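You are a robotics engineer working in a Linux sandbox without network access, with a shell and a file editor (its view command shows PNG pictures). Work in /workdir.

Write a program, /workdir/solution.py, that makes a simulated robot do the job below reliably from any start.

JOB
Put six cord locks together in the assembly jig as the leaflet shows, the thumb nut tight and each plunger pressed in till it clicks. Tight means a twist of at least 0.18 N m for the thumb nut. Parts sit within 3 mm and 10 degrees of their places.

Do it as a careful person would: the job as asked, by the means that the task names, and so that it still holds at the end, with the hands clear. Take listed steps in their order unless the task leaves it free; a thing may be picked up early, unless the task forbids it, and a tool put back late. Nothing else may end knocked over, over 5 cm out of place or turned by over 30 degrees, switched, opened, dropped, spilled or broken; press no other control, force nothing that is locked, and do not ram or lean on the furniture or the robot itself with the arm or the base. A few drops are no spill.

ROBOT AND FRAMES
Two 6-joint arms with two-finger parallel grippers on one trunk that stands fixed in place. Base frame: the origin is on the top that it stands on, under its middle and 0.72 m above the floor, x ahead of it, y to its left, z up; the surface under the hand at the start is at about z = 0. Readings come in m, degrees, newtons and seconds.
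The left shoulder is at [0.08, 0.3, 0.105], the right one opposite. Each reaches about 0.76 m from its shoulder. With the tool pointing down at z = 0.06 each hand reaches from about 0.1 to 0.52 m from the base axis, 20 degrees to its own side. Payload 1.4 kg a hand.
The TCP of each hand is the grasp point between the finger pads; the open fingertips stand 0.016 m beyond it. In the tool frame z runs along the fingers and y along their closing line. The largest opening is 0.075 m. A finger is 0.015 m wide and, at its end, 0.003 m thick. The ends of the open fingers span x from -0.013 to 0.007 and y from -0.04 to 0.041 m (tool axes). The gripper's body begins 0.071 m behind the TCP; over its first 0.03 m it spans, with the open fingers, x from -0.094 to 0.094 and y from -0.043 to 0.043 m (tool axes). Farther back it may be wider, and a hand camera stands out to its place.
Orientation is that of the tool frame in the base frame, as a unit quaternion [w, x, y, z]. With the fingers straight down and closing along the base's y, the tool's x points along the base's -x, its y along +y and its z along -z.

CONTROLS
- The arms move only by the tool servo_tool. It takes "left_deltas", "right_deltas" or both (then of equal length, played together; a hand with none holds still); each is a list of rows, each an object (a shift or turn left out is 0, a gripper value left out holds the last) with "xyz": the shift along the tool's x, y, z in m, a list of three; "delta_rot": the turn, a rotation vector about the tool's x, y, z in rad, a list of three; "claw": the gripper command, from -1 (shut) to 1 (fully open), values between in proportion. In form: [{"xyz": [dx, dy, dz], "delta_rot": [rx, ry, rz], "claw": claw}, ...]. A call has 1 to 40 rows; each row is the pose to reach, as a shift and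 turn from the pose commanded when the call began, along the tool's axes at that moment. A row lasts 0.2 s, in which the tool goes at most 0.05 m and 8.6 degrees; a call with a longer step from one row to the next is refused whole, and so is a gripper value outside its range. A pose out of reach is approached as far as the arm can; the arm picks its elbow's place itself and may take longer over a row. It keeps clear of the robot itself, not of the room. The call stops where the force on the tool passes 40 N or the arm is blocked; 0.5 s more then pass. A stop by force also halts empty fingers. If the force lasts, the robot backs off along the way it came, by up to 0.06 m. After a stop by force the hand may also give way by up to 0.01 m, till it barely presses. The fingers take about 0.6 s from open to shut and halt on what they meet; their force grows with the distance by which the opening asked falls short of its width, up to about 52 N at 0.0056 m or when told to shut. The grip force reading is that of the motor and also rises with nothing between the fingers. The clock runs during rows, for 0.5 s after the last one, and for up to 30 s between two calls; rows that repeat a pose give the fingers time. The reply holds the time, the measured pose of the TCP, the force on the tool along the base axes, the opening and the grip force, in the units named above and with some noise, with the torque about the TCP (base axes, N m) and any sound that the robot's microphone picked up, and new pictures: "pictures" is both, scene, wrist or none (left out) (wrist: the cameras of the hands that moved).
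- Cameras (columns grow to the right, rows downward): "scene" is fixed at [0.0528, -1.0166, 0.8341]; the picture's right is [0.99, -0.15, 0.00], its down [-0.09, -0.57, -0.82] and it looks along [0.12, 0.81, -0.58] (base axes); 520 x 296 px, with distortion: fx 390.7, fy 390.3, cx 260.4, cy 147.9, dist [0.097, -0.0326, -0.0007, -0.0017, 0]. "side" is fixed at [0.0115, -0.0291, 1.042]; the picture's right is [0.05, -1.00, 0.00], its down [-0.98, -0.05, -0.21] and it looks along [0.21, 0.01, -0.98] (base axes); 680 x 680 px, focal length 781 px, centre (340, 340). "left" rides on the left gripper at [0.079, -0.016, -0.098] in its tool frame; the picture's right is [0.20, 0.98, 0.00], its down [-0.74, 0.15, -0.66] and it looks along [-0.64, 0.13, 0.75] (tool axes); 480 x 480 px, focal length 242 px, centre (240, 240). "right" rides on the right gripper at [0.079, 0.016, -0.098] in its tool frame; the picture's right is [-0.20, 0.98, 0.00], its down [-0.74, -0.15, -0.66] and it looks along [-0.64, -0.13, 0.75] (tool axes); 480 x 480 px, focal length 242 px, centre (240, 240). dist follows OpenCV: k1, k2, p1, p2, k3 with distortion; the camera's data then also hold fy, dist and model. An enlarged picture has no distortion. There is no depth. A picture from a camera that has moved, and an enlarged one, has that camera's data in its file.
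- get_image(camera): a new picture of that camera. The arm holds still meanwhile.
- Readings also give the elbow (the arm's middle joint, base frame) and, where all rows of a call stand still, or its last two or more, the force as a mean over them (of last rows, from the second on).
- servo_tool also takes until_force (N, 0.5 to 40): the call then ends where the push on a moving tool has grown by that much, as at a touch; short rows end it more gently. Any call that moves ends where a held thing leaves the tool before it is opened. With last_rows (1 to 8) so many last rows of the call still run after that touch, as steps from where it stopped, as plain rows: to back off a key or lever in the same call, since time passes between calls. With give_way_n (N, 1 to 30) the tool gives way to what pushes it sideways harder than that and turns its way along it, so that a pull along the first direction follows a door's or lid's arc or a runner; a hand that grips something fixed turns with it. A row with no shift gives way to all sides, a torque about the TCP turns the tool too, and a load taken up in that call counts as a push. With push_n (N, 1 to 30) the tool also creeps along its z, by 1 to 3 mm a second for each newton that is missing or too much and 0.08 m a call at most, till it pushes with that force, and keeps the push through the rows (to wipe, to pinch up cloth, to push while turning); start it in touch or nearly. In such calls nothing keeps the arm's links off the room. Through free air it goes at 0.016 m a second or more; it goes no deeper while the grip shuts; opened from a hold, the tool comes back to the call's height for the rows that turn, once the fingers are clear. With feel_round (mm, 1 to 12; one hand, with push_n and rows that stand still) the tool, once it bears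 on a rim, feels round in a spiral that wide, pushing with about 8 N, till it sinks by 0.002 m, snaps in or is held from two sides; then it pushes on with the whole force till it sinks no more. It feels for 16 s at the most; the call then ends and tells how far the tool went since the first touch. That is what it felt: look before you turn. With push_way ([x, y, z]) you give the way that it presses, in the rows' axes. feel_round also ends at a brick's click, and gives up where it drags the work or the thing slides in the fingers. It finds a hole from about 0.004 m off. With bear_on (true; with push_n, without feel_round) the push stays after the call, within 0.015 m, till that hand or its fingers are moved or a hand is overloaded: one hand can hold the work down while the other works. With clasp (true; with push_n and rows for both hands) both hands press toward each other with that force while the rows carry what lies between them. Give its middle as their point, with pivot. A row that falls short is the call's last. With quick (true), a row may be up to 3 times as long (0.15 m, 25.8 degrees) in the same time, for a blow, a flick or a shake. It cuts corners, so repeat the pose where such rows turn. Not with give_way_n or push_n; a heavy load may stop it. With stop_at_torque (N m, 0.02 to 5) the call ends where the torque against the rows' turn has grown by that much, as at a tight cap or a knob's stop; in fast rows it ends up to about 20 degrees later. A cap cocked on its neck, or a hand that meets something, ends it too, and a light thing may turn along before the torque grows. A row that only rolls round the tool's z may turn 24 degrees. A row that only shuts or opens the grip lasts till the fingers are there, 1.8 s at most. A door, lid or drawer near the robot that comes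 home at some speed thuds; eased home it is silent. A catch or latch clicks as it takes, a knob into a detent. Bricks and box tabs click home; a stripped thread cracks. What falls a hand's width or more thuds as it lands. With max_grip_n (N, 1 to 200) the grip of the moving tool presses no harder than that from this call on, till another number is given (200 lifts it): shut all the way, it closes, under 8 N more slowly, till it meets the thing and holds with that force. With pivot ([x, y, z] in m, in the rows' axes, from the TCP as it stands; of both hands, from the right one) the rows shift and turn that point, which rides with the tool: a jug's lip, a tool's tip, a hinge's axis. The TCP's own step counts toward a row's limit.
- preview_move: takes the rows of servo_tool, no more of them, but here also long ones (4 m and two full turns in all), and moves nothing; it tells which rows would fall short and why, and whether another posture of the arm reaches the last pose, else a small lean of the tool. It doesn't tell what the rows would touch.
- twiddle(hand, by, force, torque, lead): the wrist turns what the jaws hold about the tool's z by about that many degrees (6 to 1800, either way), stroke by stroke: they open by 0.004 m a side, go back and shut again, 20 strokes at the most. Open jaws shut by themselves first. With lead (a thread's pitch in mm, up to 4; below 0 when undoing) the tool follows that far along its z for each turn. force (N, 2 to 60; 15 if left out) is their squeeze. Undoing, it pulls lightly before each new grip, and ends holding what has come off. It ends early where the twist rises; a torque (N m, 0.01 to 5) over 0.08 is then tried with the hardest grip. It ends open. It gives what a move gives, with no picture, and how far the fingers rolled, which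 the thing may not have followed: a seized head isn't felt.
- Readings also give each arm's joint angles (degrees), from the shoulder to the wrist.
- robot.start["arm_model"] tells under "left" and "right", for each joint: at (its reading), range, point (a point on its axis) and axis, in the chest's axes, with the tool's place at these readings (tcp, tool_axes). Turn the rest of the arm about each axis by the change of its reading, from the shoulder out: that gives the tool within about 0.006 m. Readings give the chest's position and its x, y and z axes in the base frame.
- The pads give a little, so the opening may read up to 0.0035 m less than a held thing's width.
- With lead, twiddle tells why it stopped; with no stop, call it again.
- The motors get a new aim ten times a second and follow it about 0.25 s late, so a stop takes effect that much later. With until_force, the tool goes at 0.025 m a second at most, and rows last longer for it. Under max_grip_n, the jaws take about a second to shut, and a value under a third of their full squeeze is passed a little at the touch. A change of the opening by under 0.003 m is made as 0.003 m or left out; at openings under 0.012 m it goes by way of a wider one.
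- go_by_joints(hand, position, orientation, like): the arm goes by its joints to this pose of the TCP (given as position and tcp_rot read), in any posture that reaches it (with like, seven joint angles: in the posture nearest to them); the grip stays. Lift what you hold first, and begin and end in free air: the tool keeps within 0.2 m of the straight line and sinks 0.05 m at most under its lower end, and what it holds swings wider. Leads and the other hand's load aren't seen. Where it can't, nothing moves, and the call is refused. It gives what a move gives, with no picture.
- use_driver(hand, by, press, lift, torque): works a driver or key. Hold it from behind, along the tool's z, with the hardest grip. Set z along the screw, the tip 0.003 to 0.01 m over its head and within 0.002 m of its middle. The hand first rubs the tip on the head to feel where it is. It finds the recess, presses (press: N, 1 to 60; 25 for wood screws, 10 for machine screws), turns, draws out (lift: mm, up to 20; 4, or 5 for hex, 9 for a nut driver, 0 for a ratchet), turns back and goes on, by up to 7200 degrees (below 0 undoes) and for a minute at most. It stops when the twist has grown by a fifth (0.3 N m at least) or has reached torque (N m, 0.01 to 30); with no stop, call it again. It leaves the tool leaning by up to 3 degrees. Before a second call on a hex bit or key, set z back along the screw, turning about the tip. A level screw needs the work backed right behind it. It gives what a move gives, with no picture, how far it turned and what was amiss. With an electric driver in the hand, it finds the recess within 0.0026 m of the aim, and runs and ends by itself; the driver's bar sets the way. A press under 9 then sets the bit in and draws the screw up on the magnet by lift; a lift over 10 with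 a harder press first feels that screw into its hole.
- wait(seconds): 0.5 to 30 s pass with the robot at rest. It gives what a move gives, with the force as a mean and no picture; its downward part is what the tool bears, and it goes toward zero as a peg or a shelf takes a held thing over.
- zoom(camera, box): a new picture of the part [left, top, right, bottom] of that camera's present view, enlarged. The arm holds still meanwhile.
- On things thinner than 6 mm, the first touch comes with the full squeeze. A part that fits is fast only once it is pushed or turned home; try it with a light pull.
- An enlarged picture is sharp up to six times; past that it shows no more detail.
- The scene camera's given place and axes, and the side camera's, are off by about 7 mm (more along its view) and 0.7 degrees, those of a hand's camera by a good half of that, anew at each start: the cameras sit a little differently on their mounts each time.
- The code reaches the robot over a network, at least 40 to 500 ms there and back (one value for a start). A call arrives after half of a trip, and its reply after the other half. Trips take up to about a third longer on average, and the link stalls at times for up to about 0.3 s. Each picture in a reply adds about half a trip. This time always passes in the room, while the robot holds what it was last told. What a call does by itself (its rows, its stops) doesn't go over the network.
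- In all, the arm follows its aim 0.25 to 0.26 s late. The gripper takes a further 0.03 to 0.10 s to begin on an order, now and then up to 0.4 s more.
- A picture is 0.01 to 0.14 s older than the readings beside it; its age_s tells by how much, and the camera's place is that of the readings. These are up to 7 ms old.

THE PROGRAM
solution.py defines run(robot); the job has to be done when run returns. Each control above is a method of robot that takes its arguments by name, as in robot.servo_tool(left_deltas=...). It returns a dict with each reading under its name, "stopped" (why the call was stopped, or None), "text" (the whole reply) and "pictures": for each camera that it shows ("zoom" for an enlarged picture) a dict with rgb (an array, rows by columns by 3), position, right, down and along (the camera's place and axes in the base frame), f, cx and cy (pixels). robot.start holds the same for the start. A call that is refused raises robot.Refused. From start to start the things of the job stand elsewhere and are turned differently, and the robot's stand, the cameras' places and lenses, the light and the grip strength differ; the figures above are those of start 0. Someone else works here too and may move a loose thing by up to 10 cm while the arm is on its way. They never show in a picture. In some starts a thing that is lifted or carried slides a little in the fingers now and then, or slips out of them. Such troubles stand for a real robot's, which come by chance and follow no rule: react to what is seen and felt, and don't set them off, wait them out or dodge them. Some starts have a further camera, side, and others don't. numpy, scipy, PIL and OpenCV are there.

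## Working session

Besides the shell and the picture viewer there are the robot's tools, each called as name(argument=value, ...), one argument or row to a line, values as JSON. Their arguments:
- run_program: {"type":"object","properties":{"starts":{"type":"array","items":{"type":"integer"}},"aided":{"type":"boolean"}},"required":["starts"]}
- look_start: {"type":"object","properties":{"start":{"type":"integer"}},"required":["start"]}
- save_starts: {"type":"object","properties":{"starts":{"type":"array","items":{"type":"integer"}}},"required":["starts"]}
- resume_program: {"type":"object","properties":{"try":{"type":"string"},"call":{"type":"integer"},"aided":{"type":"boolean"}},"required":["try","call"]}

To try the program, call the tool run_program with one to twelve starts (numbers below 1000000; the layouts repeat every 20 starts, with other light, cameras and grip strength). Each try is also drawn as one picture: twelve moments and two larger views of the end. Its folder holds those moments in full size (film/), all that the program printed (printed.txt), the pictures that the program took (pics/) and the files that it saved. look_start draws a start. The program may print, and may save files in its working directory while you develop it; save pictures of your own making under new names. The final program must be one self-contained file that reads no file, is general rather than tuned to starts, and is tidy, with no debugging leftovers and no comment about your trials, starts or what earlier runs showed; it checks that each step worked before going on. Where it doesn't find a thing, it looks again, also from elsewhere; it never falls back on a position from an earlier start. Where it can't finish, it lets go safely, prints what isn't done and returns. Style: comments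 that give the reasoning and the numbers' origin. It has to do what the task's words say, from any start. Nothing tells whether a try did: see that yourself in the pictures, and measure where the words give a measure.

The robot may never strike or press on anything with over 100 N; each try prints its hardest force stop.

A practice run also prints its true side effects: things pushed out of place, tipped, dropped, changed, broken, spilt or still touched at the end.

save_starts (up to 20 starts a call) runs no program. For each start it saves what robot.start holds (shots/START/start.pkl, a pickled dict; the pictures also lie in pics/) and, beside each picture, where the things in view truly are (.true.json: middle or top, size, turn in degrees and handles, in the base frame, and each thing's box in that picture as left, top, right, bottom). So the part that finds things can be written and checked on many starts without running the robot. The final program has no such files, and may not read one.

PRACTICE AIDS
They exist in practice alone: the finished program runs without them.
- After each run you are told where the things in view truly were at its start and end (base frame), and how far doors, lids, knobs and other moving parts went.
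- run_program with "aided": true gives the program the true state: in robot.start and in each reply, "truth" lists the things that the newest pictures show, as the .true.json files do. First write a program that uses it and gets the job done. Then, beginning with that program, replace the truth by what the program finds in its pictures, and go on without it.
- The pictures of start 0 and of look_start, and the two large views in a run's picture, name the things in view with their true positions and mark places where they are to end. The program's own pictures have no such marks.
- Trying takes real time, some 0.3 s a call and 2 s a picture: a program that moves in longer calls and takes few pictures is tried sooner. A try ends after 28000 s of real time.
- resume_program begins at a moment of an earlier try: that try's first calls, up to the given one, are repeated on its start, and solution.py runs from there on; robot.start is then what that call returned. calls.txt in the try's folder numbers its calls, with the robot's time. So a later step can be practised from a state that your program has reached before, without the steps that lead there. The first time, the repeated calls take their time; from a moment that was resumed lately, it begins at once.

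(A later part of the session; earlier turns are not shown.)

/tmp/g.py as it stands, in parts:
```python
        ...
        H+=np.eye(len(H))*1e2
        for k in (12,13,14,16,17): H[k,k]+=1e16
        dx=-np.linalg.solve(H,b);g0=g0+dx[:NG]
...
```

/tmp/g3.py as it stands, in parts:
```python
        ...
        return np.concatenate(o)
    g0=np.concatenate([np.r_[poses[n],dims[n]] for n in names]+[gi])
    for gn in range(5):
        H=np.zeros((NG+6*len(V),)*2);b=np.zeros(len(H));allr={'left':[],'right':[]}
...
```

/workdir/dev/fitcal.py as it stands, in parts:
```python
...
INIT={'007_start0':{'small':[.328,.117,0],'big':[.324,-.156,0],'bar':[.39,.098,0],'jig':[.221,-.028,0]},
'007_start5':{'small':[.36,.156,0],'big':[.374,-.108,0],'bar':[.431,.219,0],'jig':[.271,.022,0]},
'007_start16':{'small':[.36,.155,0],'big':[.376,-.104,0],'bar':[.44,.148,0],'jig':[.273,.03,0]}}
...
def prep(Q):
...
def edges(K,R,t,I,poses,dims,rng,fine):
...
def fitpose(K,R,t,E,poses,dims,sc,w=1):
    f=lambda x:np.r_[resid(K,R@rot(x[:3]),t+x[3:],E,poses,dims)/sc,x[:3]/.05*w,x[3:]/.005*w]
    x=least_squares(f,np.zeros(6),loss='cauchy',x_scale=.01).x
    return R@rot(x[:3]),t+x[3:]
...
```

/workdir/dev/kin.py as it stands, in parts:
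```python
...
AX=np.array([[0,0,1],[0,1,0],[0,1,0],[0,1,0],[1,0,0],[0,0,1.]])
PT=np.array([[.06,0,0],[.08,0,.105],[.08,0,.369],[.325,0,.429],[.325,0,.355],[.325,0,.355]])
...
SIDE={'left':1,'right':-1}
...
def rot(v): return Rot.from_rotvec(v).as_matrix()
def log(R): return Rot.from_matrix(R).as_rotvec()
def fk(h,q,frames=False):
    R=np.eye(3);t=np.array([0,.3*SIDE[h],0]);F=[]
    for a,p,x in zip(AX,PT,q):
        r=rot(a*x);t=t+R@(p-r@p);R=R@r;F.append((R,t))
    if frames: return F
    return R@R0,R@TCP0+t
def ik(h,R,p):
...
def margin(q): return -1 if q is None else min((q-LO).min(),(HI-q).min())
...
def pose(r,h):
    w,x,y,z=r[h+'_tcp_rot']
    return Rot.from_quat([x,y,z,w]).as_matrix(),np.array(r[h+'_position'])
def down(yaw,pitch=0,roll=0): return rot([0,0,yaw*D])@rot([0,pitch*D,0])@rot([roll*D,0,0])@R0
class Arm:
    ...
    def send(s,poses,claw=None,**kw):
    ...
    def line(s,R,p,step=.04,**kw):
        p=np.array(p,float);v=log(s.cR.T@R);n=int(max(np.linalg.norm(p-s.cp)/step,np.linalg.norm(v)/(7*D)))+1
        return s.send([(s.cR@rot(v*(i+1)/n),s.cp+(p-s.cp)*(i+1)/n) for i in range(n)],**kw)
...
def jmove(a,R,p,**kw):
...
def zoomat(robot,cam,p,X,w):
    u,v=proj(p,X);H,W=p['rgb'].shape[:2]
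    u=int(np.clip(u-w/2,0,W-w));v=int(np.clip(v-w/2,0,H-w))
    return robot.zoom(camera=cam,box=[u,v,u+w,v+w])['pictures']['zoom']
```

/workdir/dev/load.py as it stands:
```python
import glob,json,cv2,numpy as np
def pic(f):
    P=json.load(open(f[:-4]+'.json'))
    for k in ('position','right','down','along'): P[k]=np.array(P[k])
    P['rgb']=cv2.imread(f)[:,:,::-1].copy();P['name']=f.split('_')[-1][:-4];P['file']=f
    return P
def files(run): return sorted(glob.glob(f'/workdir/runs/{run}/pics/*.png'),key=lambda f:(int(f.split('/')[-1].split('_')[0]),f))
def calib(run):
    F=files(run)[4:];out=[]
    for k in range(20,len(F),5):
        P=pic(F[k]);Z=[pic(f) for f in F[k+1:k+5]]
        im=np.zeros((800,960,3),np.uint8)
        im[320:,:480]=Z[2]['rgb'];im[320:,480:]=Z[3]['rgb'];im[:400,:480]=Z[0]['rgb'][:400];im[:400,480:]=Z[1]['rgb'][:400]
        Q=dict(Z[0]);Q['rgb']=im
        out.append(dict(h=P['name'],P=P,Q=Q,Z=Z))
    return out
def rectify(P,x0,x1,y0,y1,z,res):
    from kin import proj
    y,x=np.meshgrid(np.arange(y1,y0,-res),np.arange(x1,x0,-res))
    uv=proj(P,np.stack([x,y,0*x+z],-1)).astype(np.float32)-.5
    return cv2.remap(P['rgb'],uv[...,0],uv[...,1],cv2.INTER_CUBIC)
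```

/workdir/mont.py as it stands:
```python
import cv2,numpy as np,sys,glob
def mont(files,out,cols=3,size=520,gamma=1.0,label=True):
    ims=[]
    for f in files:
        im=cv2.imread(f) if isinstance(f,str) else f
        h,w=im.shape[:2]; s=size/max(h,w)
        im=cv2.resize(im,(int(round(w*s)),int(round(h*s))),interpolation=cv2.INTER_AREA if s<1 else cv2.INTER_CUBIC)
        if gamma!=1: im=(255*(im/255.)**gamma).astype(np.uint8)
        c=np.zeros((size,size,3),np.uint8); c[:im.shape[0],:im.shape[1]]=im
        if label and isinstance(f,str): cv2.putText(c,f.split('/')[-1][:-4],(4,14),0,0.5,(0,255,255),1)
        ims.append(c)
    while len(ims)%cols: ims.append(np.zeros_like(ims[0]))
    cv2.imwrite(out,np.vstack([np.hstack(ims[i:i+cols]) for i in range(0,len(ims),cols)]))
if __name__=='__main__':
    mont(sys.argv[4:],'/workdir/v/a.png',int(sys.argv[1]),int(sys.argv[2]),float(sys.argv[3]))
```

```bash
cd /workdir; sed -e "s/for k in (12,13,14,16,17): H/for k in [12,13,14,3,4,5,9,10,11]+[o+j for o in (24,32) for j in (0,1,2,3,5,6)]: H/; s/np.r_\[poses\[n\],dims\[n\]\]/np.r_[poses[n],dict(DIM0,small=[.044,.224,.009],big=[.076,.216,.008])[n]]/; s/range(5)/range(8)/" /tmp/g.py > /tmp/g3.py; python3 /tmp/g3.py | grep -v '^.\['
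cat > dev/kfit.py <<'E'
import sys; sys.path[:0]=['/workdir/dev','/workdir']
from fitcal import *
def mount(h):
    s=SIDE[h];return Rot.from_matrix(np.array([[.2029*s,-.7386,-.6429],[.9792,.153*s,.1332*s],[0,-.6566,.7543]])).as_matrix(),np.array([.0785,-.0162*s,-.0985])
def qs(v):
    Rm,tm=mount(v['h']);R=v['Rr']@Rm.T;return ik(v['h'],R,v['tr']-R@tm)
MASS=[(1,[.08,0,.237],1.47),(2,[.2,0,.42],.98),(3,[.36,0,.375],.47),(4,[.325,0,.35],.4),(5,[.325,0,.27],.6)]
def torque(h,q):
    F=fk(h,q,True);T=np.zeros(6)
    for j in range(6):
        for k,c,m in MASS:
            if k>=j: T[j]+=(F[j][0]@AX[j])@np.cross(F[k][0]@c+F[k][1]-F[j][0]@PT[j]-F[j][1],[0,0,-9.81*m])
    return T
def fit(V,h,terms,verbose=False):
    Q=np.array([qs(v) for v in V]);T=np.array([torque(h,q) for q in Q]);L=[np.linalg.cholesky(np.linalg.inv(np.linalg.inv(v['H'])*.4**2+np.diag([1e-4**2]*3+[5e-5**2]*3))).T for v in V]
    dq=np.sign(np.diff(Q,axis=0,prepend=Q[:1]));dq[30:]=0
    B={'off':1+0*Q,'grav':T,'lin':Q-Q.mean(0),'sin':np.sin(Q),'cos':np.cos(Q),'sgn':np.tanh(T/.05),'dir':dq,'sin2':np.sin(2*Q),'cos2':np.cos(2*Q)}
    Rm,tm=mount(h)
    def f(x,raw=False):
        X=dict(zip(terms,x.reshape(-1,6)));o=[]
        q=Q+sum(B[k]*X[k] for k in X if k in B);b=X.get('base',np.zeros(6));m=X['mount']
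        for v,qq,l in zip(V,q,L):
            R,p=fk(h,qq)
            if 'len' in X:
                F=fk(h,qq,True);a=X['len'];p=p+F[0][0]@[a[0],a[1],0]+F[1][0]@[0,0,a[2]]+F[2][0]@[a[3],0,0]+F[3][0]@[a[4],0,a[5]]
            R=rot(b[:3])@R;p=rot(b[:3])@(p-[.06,.3*SIDE[h],0])+b[3:]+[.06,.3*SIDE[h],0]
            e=np.r_[log(v['R'].T@R@Rm@rot(m[:3])),p+R@(tm+Rm@m[3:])-v['t']];o.append(e if raw else l@e)
        return np.array(o) if raw else np.r_[np.concatenate(o),x/.05]
    s=least_squares(f,np.zeros(6*len(terms)),loss='soft_l1',x_scale=.01,max_nfev=15);e=f(s.x,True)
    print(h,terms,'chi %.2f'%(np.median(abs(s.fun))*1.5),'rot',np.median(abs(e[:,:3]),0)*1.5/D,'pos',np.median(abs(e[:,3:]),0)*1500)
    if verbose:
        for k,x in zip(terms,s.x.reshape(-1,6)): print('   ',k,x/D if k in B else x*1000)
    return e,Q
if __name__=='__main__':
  for run in list(INIT)[:2]:
    V,g=pickle.load(open(f'/workdir/dev/{run}_b.pkl','rb'))
    for h in SIDE:
        W=[v for v in V if v['h']==h]
        fit(W,h,['mount','off']);fit(W,h,['mount','off','grav']);e,Q=fit(W,h,['mount','off','grav','base'],True)
        print('  repeat',e[30:,:3].std(0)/D,e[30:,3:].std(0)*1000)
E
python3 dev/kfit.py
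```

```text
007_start0 [np.float64(0.11802453453340847), np.float64(0.136170800667724)]
[ 44.    224.      9.     76.    216.      8.     35.592 275.604  11.018  51.82  279.911  15.84 ]
007_start5 [np.float64(0.12436154315015356), np.float64(0.11669349151727554)]
[ 44.    224.      9.     76.    216.      8.     35.371 274.874  11.243  51.832 279.844  15.895]
007_start16 [np.float64(0.150394850256253), np.float64(0.13633888938614877)]
[ 44.    224.      9.     76.    216.      8.     35.356 275.143  11.188  51.84  279.852  15.933]
left ['mount', 'off'] chi 8.38 rot [0.139 0.195 0.167] pos [0.896 0.499 0.412]
left ['mount', 'off', 'grav'] chi 21.80 rot [0.951 0.596 0.231] pos [4.308 2.098 1.038]
left ['mount', 'off', 'grav', 'base'] chi 12.60 rot [0.123 0.18  0.217] pos [1.747 1.157 0.699]
    mount [ -2.235 -13.515  10.777   2.36   -0.048   1.425]
    off [-0.421 -0.04   0.008 -0.037 -0.636 -0.991]
    grav [-0.     0.032  0.084  0.045 -0.004 -0.   ]
    base [-4.217  3.004 -7.339  4.953  3.469 -2.135]
  repeat [0.033 0.095 0.108] [0.684 0.363 0.215]
right ['mount', 'off'] chi 10.12 rot [0.245 0.156 0.183] pos [0.933 0.477 1.309]
right ['mount', 'off', 'grav'] chi 7.26 rot [0.123 0.118 0.147] pos [0.467 0.453 0.618]
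right ['mount', 'off', 'grav', 'base'] chi 6.19 rot [0.08  0.074 0.161] pos [0.545 0.483 0.378]
    mount [ 5.127 -8.206 13.584  3.821 -2.575  7.306]
    off [-0.092 -0.34  -0.078  0.092  1.717 -0.921]
    grav [0.    0.045 0.076 0.423 0.262 0.   ]
    base [ -8.294 -11.891  -1.617   4.04   -4.729  -0.616]
  repeat [0.03  0.066 0.123] [0.72  0.272 0.156]
left ['mount', 'off'] chi 11.84 rot [0.184 0.252 0.204] pos [1.862 1.192 1.446]
left ['mount', 'off', 'grav'] chi 20.92 rot [0.867 0.521 0.363] pos [4.423 2.697 3.741]
left ['mount', 'off', 'grav', 'base'] chi 5.25 rot [0.105 0.137 0.113] pos [0.619 0.519 0.304]
    mount [ -1.765  14.224  -6.831   0.91    4.257 -12.003]
    off [ 0.022 -0.02  -0.142 -0.241  1.036  0.827]
    grav [ 0.     0.008 -0.144  0.32   0.124 -0.   ]
    base [ 9.362 -9.095  0.4   -4.426 -0.057 -5.996]
  repeat [0.035 0.084 0.095] [0.584 0.326 0.14 ]
right ['mount', 'off'] chi 10.45 rot [0.3   0.256 0.194] pos [1.21  0.487 1.13 ]
right ['mount', 'off', 'grav'] chi 8.20 rot [0.198 0.228 0.149] pos [0.695 0.591 0.479]
right ['mount', 'off', 'grav', 'base'] chi 5.84 rot [0.083 0.113 0.15 ] pos [0.482 0.478 0.238]
    mount [-2.468 -0.286 -1.201  0.532 -2.567 -1.284]
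    off [-0.02  -0.118 -0.053 -0.069  0.053  0.036]
    grav [ 0.     0.045  0.13   0.322 -0.029 -0.   ]
    base [ -6.351 -13.215  -0.339   4.206  -0.473  -0.283]
  repeat [0.037 0.06  0.103] [0.627 0.288 0.212]
```

```bash
cd /workdir; python3 - <<'E'
s=open('dev/kfit.py').read()
s=s.replace("def fit(V","""rng=np.random.default_rng(1);DIRS={}
for h in SIDE:
    n=0
    while n<30:
        R=down(-SIDE[h]*45+rng.uniform(-110,110),rng.uniform(-25,30),rng.uniform(-15,15))
        T=np.array([rng.uniform(.24,.36),rng.uniform(-.1,.16),0]);v=R@[-.55,0,.83]
        cam=T-v*rng.uniform(.2,.3);p=cam-R@[.079,0,-.098]
        q=ik(h,R,p)
        if margin(q)<6*D or p[2]<.1 or not .17<p[0]<.38 or cam[0]<.12 or cam[2]<.12 or (p+R@[-.1,0,-.05])[2]<.1: continue
        n+=1
    DIRS[h]=np.array([-rng.choice([-1,1],6) for k in range(10)])
class S: pass
def gn(f,x,n=6):
    for i in range(n):
        r=f(x)
        if i<2: J=np.array([(f(x+e*1e-6)-r)/1e-6 for e in np.eye(len(x))]).T
        w=1/(1+(r/(3*np.median(abs(r))+1))**2);x=x-np.linalg.solve((J.T*w)@J,(J.T*w)@r)
    s=S();s.x=x;s.fun=f(x);return s
def fit(V""").replace("dq[30:]=0","dq[30:]=DIRS[h]").replace("least_squares(f,np.zeros(6*len(terms)),loss='soft_l1',x_scale=.01,max_nfev=15)","gn(f,np.zeros(6*len(terms)))")
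s=s[:s.index("        fit(W,h,['mount','off']);")]+"""        fit(W,h,['mount','off','base'])
        e,Q=fit(W,h,['mount','off','grav','base'])
        if run=='007_start0':
          Rm,tm=mount(h)
          for k in range(30,40):
            R,p=fk(h,Q[k]);J=[]
            for d in np.eye(6):
                R2,p2=fk(h,Q[k]+d*1e-6);J.append(np.r_[log((R@Rm).T@R2@Rm),p2+R2@tm-p-R@tm]/1e-6)
            print(-np.linalg.solve(np.array(J).T,e[k]-e[30:].mean(0))/D,DIRS[h][k-30])
        e,Q=fit(W,h,['mount','off','grav','base','dir'],True)
        print('  repeat',e[30:,:3].std(0)/D,e[30:,3:].std(0)*1000)
"""
open('dev/kfit.py','w').write(s)
E
python3 dev/kfit.py
```

```text
left ['mount', 'off', 'base'] chi 6.10 rot [0.106 0.127 0.126] pos [0.634 0.469 0.302]
left ['mount', 'off', 'grav', 'base'] chi 5.38 rot [0.05  0.105 0.132] pos [0.688 0.364 0.17 ]
[ 0.143 -0.004 -0.059  0.024 -0.014  0.026] [-1  1 -1  1  1 -1]
[ 0.068  0.008 -0.07   0.03   0.02   0.013] [-1  1  1  1  1 -1]
[-0.176  0.053 -0.022 -0.029 -0.029  0.022] [ 1 -1 -1  1  1  1]
[-0.131  0.022  0.069 -0.023 -0.028  0.012] [ 1 -1 -1 -1  1 -1]
[-0.166 -0.025  0.034 -0.003 -0.029  0.002] [ 1  1  1 -1  1  1]
[ 0.193  0.015  0.006 -0.021 -0.031 -0.041] [-1 -1  1  1  1  1]
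[-0.146 -0.058  0.059  0.005  0.056  0.019] [ 1  1  1 -1 -1 -1]
[ 0.172 -0.028 -0.016  0.063  0.035 -0.019] [-1  1 -1 -1 -1  1]
[-0.121  0.029  0.045 -0.071 -0.016 -0.017] [ 1 -1 -1  1  1  1]
[ 0.162 -0.009 -0.05   0.024  0.035 -0.017] [-1  1 -1  1 -1  1]
left ['mount', 'off', 'grav', 'base', 'dir'] chi 2.14 rot [0.038 0.042 0.037] pos [0.23  0.236 0.176]
    mount [ -3.179 -18.434  20.29    3.814  -2.029   2.911]
    off [ 0.229  0.149 -0.448  0.593 -1.882 -1.607]
    grav [0.    0.047 0.049 0.509 1.3   0.   ]
    base [  2.716 -15.964   3.986   3.822   0.873  -3.355]
    dir [-0.132 -0.02   0.001 -0.013 -0.026 -0.011]
  repeat [0.014 0.017 0.026] [0.167 0.148 0.14 ]
right ['mount', 'off', 'base'] chi 6.34 rot [0.103 0.075 0.154] pos [0.787 0.49  0.285]
right ['mount', 'off', 'grav', 'base'] chi 4.95 rot [0.055 0.074 0.12 ] pos [0.561 0.453 0.189]
[-0.125  0.063 -0.101  0.016 -0.027  0.016] [ 1  1 -1  1  1 -1]
[ 0.215  0.015 -0.03   0.078 -0.063  0.007] [-1 -1 -1 -1  1 -1]
[ 0.188  0.01  -0.069  0.071 -0.038 -0.017] [-1  1  1 -1  1  1]
[-0.057  0.034 -0.017 -0.019  0.035 -0.024] [ 1 -1 -1  1 -1 -1]
[-0.065 -0.006  0.006 -0.028 -0.041 -0.021] [ 1  1 -1  1  1  1]
[-0.123 -0.042  0.078 -0.092  0.051  0.032] [ 1 -1 -1  1 -1 -1]
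[-0.108 -0.017  0.035  0.014  0.045  0.015] [ 1  1  1 -1 -1 -1]
[-0.055 -0.06   0.042  0.012  0.039 -0.002] [ 1  1 -1 -1 -1 -1]
[ 0.209 -0.017  0.007  0.003 -0.047  0.003] [-1  1 -1  1  1 -1]
[-0.078  0.024  0.044 -0.051  0.047 -0.011] [ 1 -1  1  1 -1 -1]
right ['mount', 'off', 'grav', 'base', 'dir'] chi 2.52 rot [0.03  0.039 0.059] pos [0.321 0.228 0.123]
    mount [ 4.052 -8.151 12.717  3.471 -3.163  7.523]
    off [-0.115  0.024 -0.274  0.4    1.594 -0.881]
    grav [0.    0.041 0.038 0.524 0.952 0.   ]
    base [ -2.226 -11.751  -2.017   2.946  -3.332  -1.656]
    dir [-0.116 -0.01   0.005 -0.003 -0.033 -0.007]
  repeat [0.018 0.016 0.035] [0.221 0.121 0.142]
left ['mount', 'off', 'base'] chi 5.94 rot [0.089 0.144 0.123] pos [0.605 0.443 0.264]
left ['mount', 'off', 'grav', 'base'] chi 5.15 rot [0.073 0.126 0.138] pos [0.696 0.536 0.224]
left ['mount', 'off', 'grav', 'base', 'dir'] chi 2.43 rot [0.039 0.053 0.047] pos [0.339 0.277 0.187]
    mount [ -0.419  16.052 -10.111   0.588   2.936 -10.168]
    off [-0.21   0.018 -0.293 -0.887  1.314  1.041]
    grav [0.    0.05  0.039 0.446 1.253 0.   ]
    base [  0.091 -13.638  -3.673  -2.162  -0.254  -1.535]
    dir [-0.118 -0.02   0.002 -0.01  -0.037 -0.017]
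  repeat [0.015 0.034 0.039] [0.168 0.172 0.124]
right ['mount', 'off', 'base'] chi 6.67 rot [0.079 0.081 0.152] pos [0.745 0.554 0.429]
right ['mount', 'off', 'grav', 'base'] chi 4.65 rot [0.097 0.096 0.107] pos [0.68  0.473 0.284]
right ['mount', 'off', 'grav', 'base', 'dir'] chi 2.81 rot [0.046 0.051 0.053] pos [0.39  0.303 0.226]
    mount [-1.764 -0.994 -0.113  0.678 -3.195 -0.635]
    off [ 0.061  0.376  1.298 -0.145  0.41  -0.039]
    grav [ 0.     0.043 -0.129  0.697  1.419  0.   ]
    base [ -2.262 -23.933   1.1     6.616  -0.9     0.112]
    dir [-0.118 -0.011  0.005 -0.004 -0.043 -0.026]
  repeat [0.016 0.025 0.021] [0.24  0.159 0.193]
```

```bash
cd /workdir; cat > solution.py <<'E'
import sys,pickle; sys.path.insert(0,'/workdir/dev')
from kin import *
def run(robot):
    rng=np.random.default_rng(1); out=[]
    h='right';a=Arm(robot,h)
    a.line(a.cR,a.cp+[-.03,0,0.01],claw=-1)
    R=down(30);p=np.array([.26,0.03,.09]);q0=ik(h,R,p)
    jmove(a,R,p+[0,0,.02]);jmove(a,R,p)
    def rec(tag,qs):
        r=a.send([fk(h,q) for q in qs+[qs[-1]]*3],pictures='wrist');P=r['pictures'][h]
        r2=robot.wait(seconds=1)
        out.append(dict(tag=tag,h=h,r={k:v for k,v in r.items() if k.startswith(h)},r2={k:v for k,v in r2.items() if k.startswith(h)},P=P,qc=qs[-1]))
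    q=q0.copy()
    for sg in [1]*10+[-1]*20+[1]*10:
        q=q+[sg*.06*D,0,0,0,0,0];rec('j1',[q])
    for k in range(30):
        rec('rnd',[ik(h,R,p+rng.normal(0,.0007,3))])
    for k in range(15):
        q=ik(h,R,p+rng.normal(0,.0007,3))
        rec('dither',[q+(-1)**i*.6*D*(1-i/10) for i in range(11)])
    for k in range(15):
        q=ik(h,R,p+rng.normal(0,.0007,3))
        rec('oneway',[q+np.array([1,-1,-1,1,1,1])*.7*D*w for w in (1,1,.66,.33,0)])
    pickle.dump(out,open('d.pkl','wb'))
E
```

```text
(no output)
```

run_program(
  starts=[0],
  aided=true,
)

```text
start 0: the program ran to its end; ended at 399 s after 203 calls; force stops 0; side effects: none; picture: runs/009_start0/film.png
truly, at the start (base frame, m): keeper bar middle [0.39, 0.098, 0.006], turned -90.0 degrees; cord lock ball middle [0.442, 0.092, 0.01], turned -42.0 degrees; small spring middle [0.445, 0.021, 0.005], turned -56.0 degrees; cord lock ball middle [0.205, 0.182, 0.01], turned 73.0 degrees; cord lock ball middle [0.233, 0.309, 0.01], turned 35.0 degrees; small spring middle [0.467, -0.262, 0.005], turned -94.0 degrees; cord lock ball middle [0.191, 0.134, 0.009], turned 77.0 degrees; cord lock ball middle [0.337, -0.031, 0.01], turned -153.0 degrees; cord lock ball middle [0.394, -0.177, 0.01], turned -115.0 degrees; thumb nut middle [0.242, -0.21, 0.008], turned 103.0 degrees; loose plunger middle [0.148, 0.219, 0.006], turned -16.0 degrees; loose plunger middle [0.264, -0.024, 0.006], turned 167.0 degrees; loose plunger middle [0.419, -0.069, 0.006], turned 51.0 degrees; loose plunger middle [0.164, -0.045, 0.006], turned 70.0 degrees; loose plunger middle [0.42, -0.233, 0.006], turned 146.0 degrees; loose plunger middle [0.075, -0.09, 0.006], turned -165.0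 degrees
truly, at the end (base frame, m): keeper bar middle [0.39, 0.098, 0.006], turned -90.0 degrees; cord lock ball middle [0.442, 0.092, 0.01], turned -42.0 degrees; small spring middle [0.445, 0.021, 0.005], turned -56.0 degrees; cord lock ball middle [0.205, 0.182, 0.01], turned 73.0 degrees; small spring middle [0.33, 0.102, 0.01], turned -83.0 degrees; cord lock ball middle [0.233, 0.309, 0.01], turned 35.0 degrees; small spring middle [0.467, -0.262, 0.005], turned -94.0 degrees; cord lock ball middle [0.191, 0.134, 0.009], turned 77.0 degrees; small spring middle [0.154, 0.041, 0.005], turned -142.0 degrees; cord lock ball middle [0.337, -0.031, 0.01], turned -153.0 degrees; cord lock ball middle [0.394, -0.177, 0.01], turned -115.0 degrees; thumb nut middle [0.242, -0.21, 0.008], turned 103.0 degrees; loose plunger middle [0.148, 0.219, 0.006], turned -16.0 degrees; loose plunger middle [0.264, -0.024, 0.006], turned 167.0 degrees; loose plunger middle [0.419, -0.069, 0.006], turned 51.0 degrees; loose plunger middle [0.164, -0.045, 0.006], turned 70.0 degrees
```

```bash
cd /workdir; cat > /tmp/g.py <<'E'
import sys; sys.path[:0]=['/workdir/dev','/workdir']
from kfit import *
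V,g=pickle.load(open('dev/007_start0_b.pkl','rb'));names=list(DIM0)
poses={n:g[6*i:6*i+3] for i,n in enumerate(names)};dims={n:g[6*i+3:6*i+6] for i,n in enumerate(names)}
d=pickle.load(open('runs/008_start0/d.pkl','rb'));h='right';Rm,tm=mount(h)
R,t=V[-1]['R'],V[-1]['t']
for x in d:
    P=x['P'];K=np.array([P['f'],P['cx'],P['cy']]);I=prep(P)
    for rng in (5,3,2): R,t=fitpose(K,R,t,edges(K,R,t,I,poses,dims,rng,1),poses,dims,rng/8)
    Rt=R@Rm.T;x['pt']=t-Rt@tm;x['qt']=ik(h,Rt,x['pt'])
    Rr=Rot.from_matrix(np.array([P['right'],P['down'],P['along']]).T).as_matrix()@Rm.T;x['pr']=np.array(x['r'][h+'_position']);x['qr']=ik(h,Rr,x['pr'])
    F=np.array(x['r2'][h+'_mean force']);M=np.array(x['r2'][h+'_wrist_torque']);Fr=fk(h,x['qr'],True)
    x['tau']=np.array([(Fr[j][0]@AX[j])@(np.cross(x['pr']-Fr[j][0]@PT[j]-Fr[j][1],F)+M) for j in range(6)])
    x['pc']=fk(h,x['qc'])[1];del x['P']
pickle.dump(d,open('dev/008.pkl','wb'))
q0=d[0]['qc'];ot=np.mean([x['qt']-x['qr'] for x in d],0)
for x in d[:40]: print('%.2f %.2f %.2f  tau %.2f'%((x['qc']-q0)[0]/D,(x['qr']-q0)[0]/D,(x['qt']-ot-q0)[0]/D,x['tau'][0]),end=' | ')
print()
for tag in ('rnd','dither','oneway'):
    G={k:np.array([x[k] for x in d if x['tag']==tag]) for k in ('pt','pr','pc','qt','qr','qc','tau')}
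    print(tag,'t-c',(G['pt']-G['pc']).std(0)*1000,'r-c',(G['pr']-G['pc']).std(0)*1000,'t-r',(G['pt']-G['pr']).std(0)*1000,'q r-c',(G['qr']-G['qc']).std(0)/D)
o=sorted((round(x['tau'][0],2),round((x['qt']-ot-x['qr'])[0]/D,2)) for x in d[40:])
print(' '.join('%.2f:%.2f'%a for a in o))
E
python3 /tmp/g.py
```

```text
Traceback (most recent call last):
  File "/tmp/g.py", line 5, in <module>
    d=pickle.load(open('runs/008_start0/d.pkl','rb'));h='right';Rm,tm=mount(h)
                  ~~~~^^^^^^^^^^^^^^^^^^^^^^^^^^^^^^
FileNotFoundError: [Errno 2] No such file or directory: 'runs/008_start0/d.pkl'
```

```bash
cd /workdir; sed -i 's/008_start0/009_start0/' /tmp/g.py; python3 /tmp/g.py
```

```text
0.00 -0.17 -0.10  tau -0.04 | 0.06 0.01 -0.11  tau -0.08 | 0.12 0.01 -0.11  tau -0.07 | 0.18 0.01 -0.10  tau -0.06 | 0.24 0.14 -0.06  tau -0.04 | 0.30 0.14 -0.05  tau -0.14 | 0.36 0.24 0.17  tau -0.22 | 0.42 0.40 0.25  tau -0.10 | 0.48 0.47 0.30  tau -0.18 | 0.54 0.47 0.27  tau -0.25 | 0.48 0.47 0.29  tau -0.24 | 0.42 0.47 0.28  tau -0.21 | 0.36 0.36 0.33  tau 0.02 | 0.30 0.36 0.32  tau 0.05 | 0.24 0.36 0.33  tau 0.05 | 0.18 0.27 0.37  tau 0.06 | 0.12 0.08 0.22  tau 0.05 | 0.06 0.09 0.19  tau 0.09 | 0.00 0.07 0.22  tau 0.23 | -0.06 -0.07 0.08  tau 0.21 | -0.12 -0.04 0.07  tau 0.08 | -0.18 -0.21 -0.11  tau 0.23 | -0.24 -0.20 -0.10  tau 0.11 | -0.30 -0.20 -0.10  tau 0.23 | -0.36 -0.20 -0.14  tau 0.16 | -0.42 -0.37 -0.25  tau 0.09 | -0.48 -0.57 -0.44  tau 0.14 | -0.54 -0.57 -0.45  tau 0.18 | -0.60 -0.57 -0.45  tau 0.24 | -0.66 -0.67 -0.54  tau 0.20 | -0.60 -0.67 -0.53  tau 0.12 | -0.54 -0.67 -0.55  tau 0.14 | -0.48 -0.60 -0.57  tau 0.07 | -0.42 -0.52 -0.57  tau -0.04 | -0.36 -0.52 -0.58  tau -0.01 | -0.30 -0.32 -0.52  tau -0.21 | -0.24 -0.32 -0.43  tau -0.10 | -0.18 -0.21 -0.36  tau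 -0.24 | -0.12 -0.21 -0.37  tau -0.23 | -0.06 -0.06 -0.15  tau -0.05 | 
rnd t-c [0.624 0.612 1.307] r-c [0.421 0.494 0.677] t-r [0.452 0.355 1.091] q r-c [0.043 0.134 0.229 0.142 0.008 0.066]
dither t-c [0.561 0.532 0.533] r-c [0.445 0.502 0.379] t-r [0.455 0.35  0.354] q r-c [0.054 0.18  0.289 0.162 0.065 0.095]
oneway t-c [0.517 0.451 0.688] r-c [0.46  0.389 0.53 ] t-r [0.199 0.208 0.289] q r-c [0.072 0.133 0.179 0.117 0.073 0.111]
-0.22:-0.16 -0.15:-0.14 -0.14:-0.54 -0.14:-0.11 -0.13:-0.09 -0.12:-0.17 -0.12:-0.12 -0.12:0.00 -0.11:0.00 -0.11:0.06 -0.10:-0.12 -0.10:-0.06 -0.10:-0.06 -0.09:-0.14 -0.07:-0.01 -0.06:-0.06 -0.05:-0.02 -0.04:-0.14 -0.02:-0.02 -0.02:-0.02 -0.02:0.03 -0.02:0.03 -0.01:0.09 -0.01:0.09 -0.00:-0.03 0.00:-0.02 0.00:0.09 0.01:-0.19 0.01:-0.07 0.01:-0.07 0.02:-0.05 0.03:0.05 0.03:0.08 0.03:0.22 0.05:-0.06 0.06:-0.06 0.06:0.01 0.06:0.07 0.07:0.12 0.08:-0.09 0.08:0.07 0.08:0.09 0.09:0.10 0.09:0.15 0.10:-0.04 0.10:0.18 0.11:-0.07 0.12:0.14 0.12:0.16 0.12:0.20 0.13:0.08 0.14:0.10 0.14:0.13 0.16:0.09 0.18:-0.02 0.18:0.13 0.19:0.18 0.22:0.13 0.23:0.13 0.23:0.21
```

```bash
cd /workdir; cat > /tmp/g2.py <<'E'
import pickle,numpy as np
np.set_printoptions(precision=2,suppress=True,linewidth=170,floatmode='fixed',sign=' ')
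d=pickle.load(open('dev/008.pkl','rb'));D=np.pi/180;q0=d[0]['qc']
ot=np.mean([x['pt']-x['pr'] for x in d[:40]],0)
for x in d[12:26]+d[40:54]+d[88:]: print(x['tag'][0],(x['qc']-q0)[:4]/D,(x['qr']-q0)[:4]/D,(x['pr']-x['pc'])*1000,(x['pt']-x['pr']-ot)*1000,x['tau'][:3])
E
python3 /tmp/g2.py
```

```text
j [ 0.36  0.00  0.00  0.00] [ 0.36  0.12 -0.35  0.26] [ 0.22  0.14  0.70] [ 0.08 -0.20 -0.20] [ 0.02 -0.20 -0.54]
j [ 0.30  0.00  0.00  0.00] [ 0.36  0.13 -0.36  0.26] [-0.12  0.35  0.70] [ 0.10 -0.23 -0.21] [ 0.05 -0.25 -0.51]
j [ 0.24  0.00  0.00  0.00] [ 0.36  0.13 -0.36  0.26] [-0.47  0.56  0.70] [ 0.08 -0.19 -0.24] [ 0.05 -0.13 -0.45]
j [ 0.18  0.00  0.00  0.00] [ 0.27  0.07 -0.30  0.18] [-0.22  0.57  0.80] [-0.46 -0.13 -0.31] [ 0.06  0.35  0.87]
j [ 0.12  0.00  0.00  0.00] [ 0.08  0.05 -0.16  0.17] [ 0.14 -0.23  0.40] [-0.85  0.51  0.02] [ 0.05 -0.02 -0.14]
j [ 0.06  0.00  0.00  0.00] [ 0.09  0.07 -0.19  0.18] [-0.21  0.08  0.40] [-0.80  0.39  0.11] [ 0.09  0.02 -0.17]
j [ 0.00  0.00  0.00  0.00] [ 0.07  0.11 -0.33  0.24] [-0.25  0.49  0.70] [-0.91 -0.03 -0.47] [ 0.23  0.30  0.67]
j [-0.06  0.00  0.00  0.00] [-0.07  0.07 -0.33  0.17] [ 0.40  0.40  0.90] [-0.97  0.66  0.38] [ 0.21  0.43  0.97]
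j [-0.12  0.00  0.00  0.00] [-0.04  0.02  0.01  0.08] [-0.65 -0.09 -0.10] [-0.80  0.49  0.10] [ 0.08 -0.28 -0.77]
j [-0.18  0.00  0.00  0.00] [-0.21  0.10 -0.40  0.22] [ 0.51  0.42  1.00] [-0.74  0.49  0.46] [ 0.23  0.50  1.05]
j [-0.24  0.00  0.00  0.00] [-0.20  0.09 -0.41  0.23] [ 0.16  0.63  1.10] [-0.77  0.40  0.29] [ 0.11  0.46  0.95]
j [-0.30  0.00  0.00  0.00] [-0.20  0.09 -0.41  0.23] [-0.18  0.84  1.10] [-0.75  0.46  0.34] [ 0.23  0.52  0.98]
j [-0.36  0.00  0.00  0.00] [-0.20  0.05 -0.07  0.12] [-1.03  0.35 -0.00] [-0.75  0.26  0.25] [ 0.16 -0.27 -0.77]
j [-0.42  0.00  0.00  0.00] [-0.37 -0.13  0.31  0.06] [-1.07 -1.14 -0.30] [-0.73  0.71 -0.15] [ 0.09 -0.45 -1.14]
r [-0.04  0.17 -0.33  0.16] [-0.06  0.10 -0.20  0.17] [-0.14 -0.58 -0.03] [ 0.97 -0.35  0.16] [-0.12  0.38  0.69]
r [ 0.09  0.01 -0.08  0.08] [ 0.07  0.05 -0.03  0.10] [ 0.01 -0.43 -0.41] [ 0.84 -0.95 -0.42] [-0.10  0.04 -0.19]
r [ 0.01  0.04 -0.12  0.08] [ 0.03  0.05 -0.01  0.09] [-0.32 -0.41 -0.46] [ 0.85 -0.46  0.21] [-0.22 -0.28 -0.72]
r [-0.08  0.04 -0.15  0.11] [-0.15  0.03  0.05  0.10] [-0.01 -0.92 -0.68] [-0.22  0.33  0.08] [-0.02 -0.31 -0.99]
r [-0.01 -0.11  0.25 -0.14] [-0.04 -0.01  0.23  0.07] [-0.28 -0.89 -0.36] [ 0.00 -0.68 -0.57] [-0.12 -0.38 -1.09]
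r [-0.10  0.07 -0.06 -0.00] [-0.10 -0.03 -0.15  0.21] [-0.32 -0.43  1.10] [ 0.04 -0.01 -0.14] [ 0.00  0.46  0.88]
r [-0.01 -0.12  0.20 -0.07] [-0.06 -0.09  0.08  0.17] [ 0.05 -0.72  0.39] [-0.00 -0.50 -0.74] [-0.11 -0.46 -1.20]
r [ 0.03  0.18 -0.46  0.27] [ 0.02  0.22 -0.78  0.45] [ 0.39  0.29  1.10] [ 0.62 -0.59  0.32] [-0.04  0.37  1.05]
r [ 0.05 -0.59  0.97 -0.38] [-0.03 -0.46  0.81 -0.01] [-0.00 -1.18  0.02] [-0.20  0.16  5.80] [-0.14 -0.35 -1.15]
r [-0.02 -0.01 -0.02  0.03] [-0.04 -0.18  0.11  0.08] [-0.20 -0.75  0.65] [ 0.41 -0.08  0.14] [ 0.01  0.42  1.09]
r [-0.28  0.05 -0.02 -0.03] [-0.23 -0.02 -0.04  0.06] [-0.48 -0.02  0.56] [-0.58  0.50  0.23] [ 0.16  0.45  1.14]
r [-0.19  0.33 -0.64  0.31] [-0.19  0.24 -0.58  0.25] [ 0.07 -0.05  0.34] [-0.38  0.46  0.05] [ 0.13  0.49  1.14]
r [-0.11 -0.31  0.48 -0.16] [-0.13 -0.11  0.27  0.12] [-0.04 -0.55 -0.32] [-0.37 -0.30 -0.45] [-0.11 -0.29 -1.15]
r [-0.13 -0.19  0.41 -0.22] [-0.10 -0.08  0.24  0.11] [-0.58 -0.54  0.18] [-0.05 -0.17  0.05] [-0.02 -0.05 -0.23]
o [-0.12 -0.01  0.06 -0.04] [-0.11  0.14 -0.24  0.11] [ 0.24  0.39  0.26] [-0.92  0.58  0.28] [ 0.14 -0.32 -0.69]
o [-0.08  0.08  0.05 -0.13] [-0.09  0.07 -0.15  0.20] [-0.50 -0.50  1.11] [-0.90  0.46  0.15] [ 0.22  0.46  1.10]
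o [-0.16 -0.01  0.19 -0.18] [-0.19 -0.02  0.07 -0.01] [-0.08 -0.29  0.64] [-0.65  0.60  0.12] [ 0.08 -0.32 -0.36]
o [-0.01 -0.15 -0.02  0.17] [ 0.03 -0.09 -0.18  0.33] [-0.47  0.17  0.36] [-1.29  0.13 -0.34] [ 0.03 -0.38 -0.66]
o [ 0.04 -0.12  0.53 -0.41] [ 0.05 -0.03  0.26 -0.12] [-0.48  0.09  0.70] [-0.78  0.29 -0.02] [ 0.09 -0.32 -0.49]
o [-0.01  0.14 -0.19  0.05] [-0.02 -0.01 -0.08  0.05] [-0.60 -0.23  0.67] [-0.86  0.56  0.57] [ 0.23  0.21  0.81]
o [ 0.00 -0.03 -0.07  0.10] [ 0.07  0.17 -0.24  0.21] [-0.66  0.54 -0.49] [-0.83  0.63  0.04] [ 0.12 -0.31 -0.67]
o [-0.01  0.39 -0.66  0.27] [ 0.04  0.25 -0.67  0.33] [-0.86  0.32  1.05] [-0.89  0.49  0.25] [ 0.18  0.07  0.41]
o [-0.02 -0.08  0.15 -0.06] [-0.12 -0.11 -0.06  0.10] [ 0.01  0.09  1.15] [-0.91  0.47  0.22] [ 0.07 -0.30 -0.27]
o [-0.07  0.01 -0.04  0.03] [-0.13 -0.05 -0.32  0.31] [-0.28  0.12  1.68] [-1.00  0.54  0.28] [ 0.09 -0.28 -0.01]
o [ 0.11 -0.05  0.17 -0.12] [ 0.18  0.22 -0.31  0.22] [-0.43  0.62  0.40] [-0.90  0.21  0.48] [ 0.14  0.33  0.85]
o [ 0.07 -0.01 -0.19  0.20] [ 0.22 -0.27  0.09  0.13] [-1.68  0.05  0.58] [-1.23  0.24 -0.35] [ 0.23 -0.29 -0.60]
```

```bash
cd /workdir; cat > solution.py <<'E'
import sys,pickle; sys.path.insert(0,'/workdir/dev')
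from kin import *
def run(robot):
    h='right';a=Arm(robot,h)
    a.line(a.cR,a.cp+[-.03,0,0.01],claw=-1)
    R=down(30);p=np.array([.26,0.03,.09])
    jmove(a,R,p+[0,0,.02]);jmove(a,R,p)
    def series(tag,step,n,rows=1,**kw):
        o=[];last=None
        for k in range(n):
            r=a.send([(a.cR,a.cp+np.array(step)*1e-3*(i+1)/rows) for i in range(rows)],**kw)
            if last is None or np.abs(a.p-last).max()>1.5e-4: o.append('%d:(%.1f %.1f %.1f)'%(k,*((a.p-p)*1000)));last=a.p
        print(tag,' '.join(o),'cmd',((a.cp-p)*1000).round(1))
    series('zero',[0,0,0],20)
    series('x.1',[.1,0,0],50)
    series('x-.1',[-.1,0,0],50)
    series('z-.1',[0,0,-.1],50)
    series('x.02',[.02,0,0],40)
    series('x.1 until',[.1,0,0],40,until_force=20)
    series('x.1 give',[.1,0,0],40,give_way_n=30)
    series('x-.1 quick',[-.1,0,0],40,quick=True)
    series('z-1 slow',[0,0,-1],10,rows=10)
E
```

```text
(no output)
```

run_program(
  starts=[0],
  aided=true,
)

```text
start 0: the program ran to its end; ended at 364 s after 343 calls; force stops 0; side effects: none; picture: runs/010_start0/film.png
truly, at the start (base frame, m): keeper bar middle [0.39, 0.098, 0.006], turned -90.0 degrees; cord lock ball middle [0.442, 0.092, 0.01], turned -42.0 degrees; small spring middle [0.445, 0.021, 0.005], turned -56.0 degrees; cord lock ball middle [0.205, 0.182, 0.01], turned 73.0 degrees; cord lock ball middle [0.233, 0.309, 0.01], turned 35.0 degrees; small spring middle [0.467, -0.262, 0.005], turned -94.0 degrees; cord lock ball middle [0.191, 0.134, 0.009], turned 77.0 degrees; cord lock ball middle [0.337, -0.031, 0.01], turned -153.0 degrees; cord lock ball middle [0.394, -0.177, 0.01], turned -115.0 degrees; thumb nut middle [0.242, -0.21, 0.008], turned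 103.0 degrees; loose plunger middle [0.148, 0.219, 0.006], turned -16.0 degrees; loose plunger middle [0.264, -0.024, 0.006], turned 167.0 degrees; loose plunger middle [0.419, -0.069, 0.006], turned 51.0 degrees; loose plunger middle [0.164, -0.045, 0.006], turned 70.0 degrees; loose plunger middle [0.42, -0.233, 0.006], turned 146.0 degrees; loose plunger middle [0.075, -0.09, 0.006], turned -165.0 degrees
truly, at the end (base frame, m): keeper bar middle [0.39, 0.098, 0.006], turned -90.0 degrees; cord lock ball middle [0.442, 0.092, 0.01], turned -42.0 degrees; small spring middle [0.445, 0.021, 0.005], turned -56.0 degrees; cord lock ball middle [0.205, 0.182, 0.01], turned 73.0 degrees; small spring middle [0.33, 0.102, 0.01], turned -83.0 degrees; cord lock ball middle [0.233, 0.309, 0.01], turned 35.0 degrees; small spring middle [0.467, -0.262, 0.005], turned -94.0 degrees; cord lock ball middle [0.191, 0.134, 0.009], turned 77.0 degrees; cord lock ball middle [0.337, -0.031, 0.01], turned -153.0 degrees; cord lock ball middle [0.394, -0.177, 0.01], turned -115.0 degrees; thumb nut middle [0.242, -0.21, 0.008], turned 103.0 degrees; loose plunger middle [0.148, 0.219, 0.006], turned -16.0 degrees; loose plunger middle [0.264, -0.024, 0.006], turned 167.0 degrees; loose plunger middle [0.419, -0.069, 0.006], turned 51.0 degrees; loose plunger middle [0.164, -0.045, 0.006], turned 70.0 degrees; loose plunger middle [0.42, -0.233, 0.006], turned 146.0 degrees
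zero 0:(0.1 -0.7 0.6) cmd [0. 0. 0.]
x.1 0:(0.1 -0.7 0.6) 2:(0.5 0.3 1.3) 3:(0.2 0.3 1.4) 4:(0.0 0.3 0.8) 5:(0.0 0.0 0.8) 6:(0.3 0.0 0.6) 11:(1.1 0.0 0.7) 15:(1.0 1.5 1.1) 19:(1.9 1.5 0.7) 21:(1.4 0.9 -0.3) 24:(1.8 0.9 0.4) 28:(2.3 1.1 0.6) 33:(2.7 2.1 1.0) 34:(2.6 1.4 -0.2) 35:(2.6 1.8 0.0) 39:(3.1 2.0 0.2) 40:(3.9 2.4 0.6) 43:(3.7 3.1 0.7) 45:(3.2 2.5 -0.1) 46:(3.7 2.6 0.1) cmd [5. 0. 0.]
x-.1 0:(3.7 2.7 0.1) 5:(3.2 2.1 -0.3) 18:(2.5 2.5 0.0) 19:(2.1 1.4 0.0) 22:(2.6 1.3 -0.4) 25:(2.1 1.3 -0.9) 26:(1.7 1.3 -0.5) 29:(1.1 0.3 0.0) 37:(0.7 0.5 0.5) 38:(0.6 0.0 0.3) 44:(0.2 -0.3 -0.1) 47:(0.1 -0.3 0.4) 48:(-0.2 -0.6 -0.1) 49:(-0.2 -0.5 0.1) cmd [0. 0. 0.]
z-.1 0:(-0.2 -0.5 0.1) 2:(0.3 -0.3 0.0) 4:(-0.3 -0.7 -1.0) 6:(-0.6 -0.4 -1.2) 13:(-0.8 -1.0 -1.5) 15:(-0.4 -1.0 -1.6) 22:(-0.6 -0.4 -2.5) 27:(-0.8 -0.7 -3.8) 33:(-1.1 -0.5 -3.9) 37:(0.0 0.4 -2.8) 38:(-0.1 0.1 -3.3) 44:(-0.4 0.0 -3.9) cmd [ 0.  0. -5.]
x.02 0:(-0.4 0.0 -3.9) cmd [ 0.8  0.  -5. ]
x.1 until 0:(0.2 0.0 -4.3) 3:(-0.1 0.0 -4.7) 10:(0.9 0.8 -4.0) 17:(0.8 1.0 -4.1) 20:(1.1 0.7 -4.5) 30:(2.3 1.9 -4.3) 33:(3.2 2.6 -4.0) 34:(2.8 2.2 -4.6) 36:(3.2 1.6 -5.6) 38:(3.6 1.8 -5.4) 39:(3.3 2.1 -5.2) cmd [ 4.8  0.  -5. ]
x.1 give 0:(3.3 2.1 -5.2) 4:(4.1 2.8 -4.6) 13:(4.8 3.1 -4.5) 24:(5.8 2.9 -4.8) 30:(6.5 3.7 -4.8) 39:(7.1 4.2 -4.3) cmd [ 8.8  0.  -5. ]
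x-.1 quick 0:(6.7 3.7 -5.0) 7:(5.9 3.1 -5.3) 9:(5.5 3.3 -5.2) 12:(5.0 2.4 -5.6) 15:(5.8 3.2 -4.4) 18:(4.6 2.9 -5.3) 19:(4.8 2.7 -5.1) 22:(4.4 1.7 -5.7) 24:(3.9 2.1 -5.9) 25:(4.4 1.9 -6.1) 27:(4.2 2.8 -5.3) 30:(4.7 1.6 -5.6) 31:(4.5 2.2 -5.4) 32:(4.4 2.3 -4.9) 33:(4.2 2.5 -5.0) 36:(3.8 1.5 -5.6) cmd [ 4.8  0.  -5. ]
z-1 slow 0:(3.4 1.4 -6.2) 1:(3.3 1.2 -7.3) 2:(3.7 0.8 -8.4) 3:(3.0 0.8 -9.7) 4:(3.3 1.3 -10.0) 5:(3.4 1.3 -11.0) 7:(3.3 0.9 -12.6) 8:(2.9 0.9 -13.8) 9:(3.4 1.1 -14.6) cmd [  4.8   0.  -15. ]
```

```bash
cd /workdir
cat > solution.py <<'E'
import sys,pickle; sys.path.insert(0,'/workdir/dev')
from kin import *
import cv2
def run(robot):
    h='left';a=Arm(robot,h)
    def look(X,yaw,pitch,dist,w=80):
        R=down(yaw,pitch);X=np.array(X);v=R@[-.5,.13*SIDE[a.h],.856];p=X-v*dist-R@[.079,-.016*SIDE[a.h],-.098]
        jmove(a,R,p+[0,0,.03])
        P=jmove(a,R,p,pictures='wrist')['pictures'][a.h]
        zoomat(robot,a.h,P,X,w)
        jmove(a,R,p+[0,0,.03])
    a.line(a.cR,a.cp+[-.03,0,0.01])
    look([.205,.182,.01],-100,25,.17)
    look([.191,.134,.01],-110,25,.17)
    look([.148,.219,.006],-110,25,.17)
    look([.233,.309,.01],35,-35,.15)
    look([.233,.309,.01],-55,-35,.15)
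    look([.22,.101,.03],-50,-40,.16)
    look([.22,-.027,.03],-60,-40,.16)
    look([.419,-.069,.006],-39,-30,.16)
    look([.419,-.069,.006],51,-30,.16)
    jmove(a,down(0,-20),[.3,SIDE[h]*.36,.16])
    a=Arm(robot,'right')
    a.line(a.cR,a.cp+[-.03,0,0.01])
    look([.242,-.21,.008],0,-35,.16)
    look([.154,.041,.005],80,-30,.15)
    look([.22,-.068,.016],90,25,.17)
    # does a tray move under a light push?
    jmove(a,down(40),[.385,-.08,.06],claw=-1);jmove(a,down(40),[.385,-.08,.022])
    r=a.line(down(40),[.355,-.08,.022],until_force=10,pictures='wrist');print(a.p,r['right_contact_force'])
E
```

```text
(no output)
```

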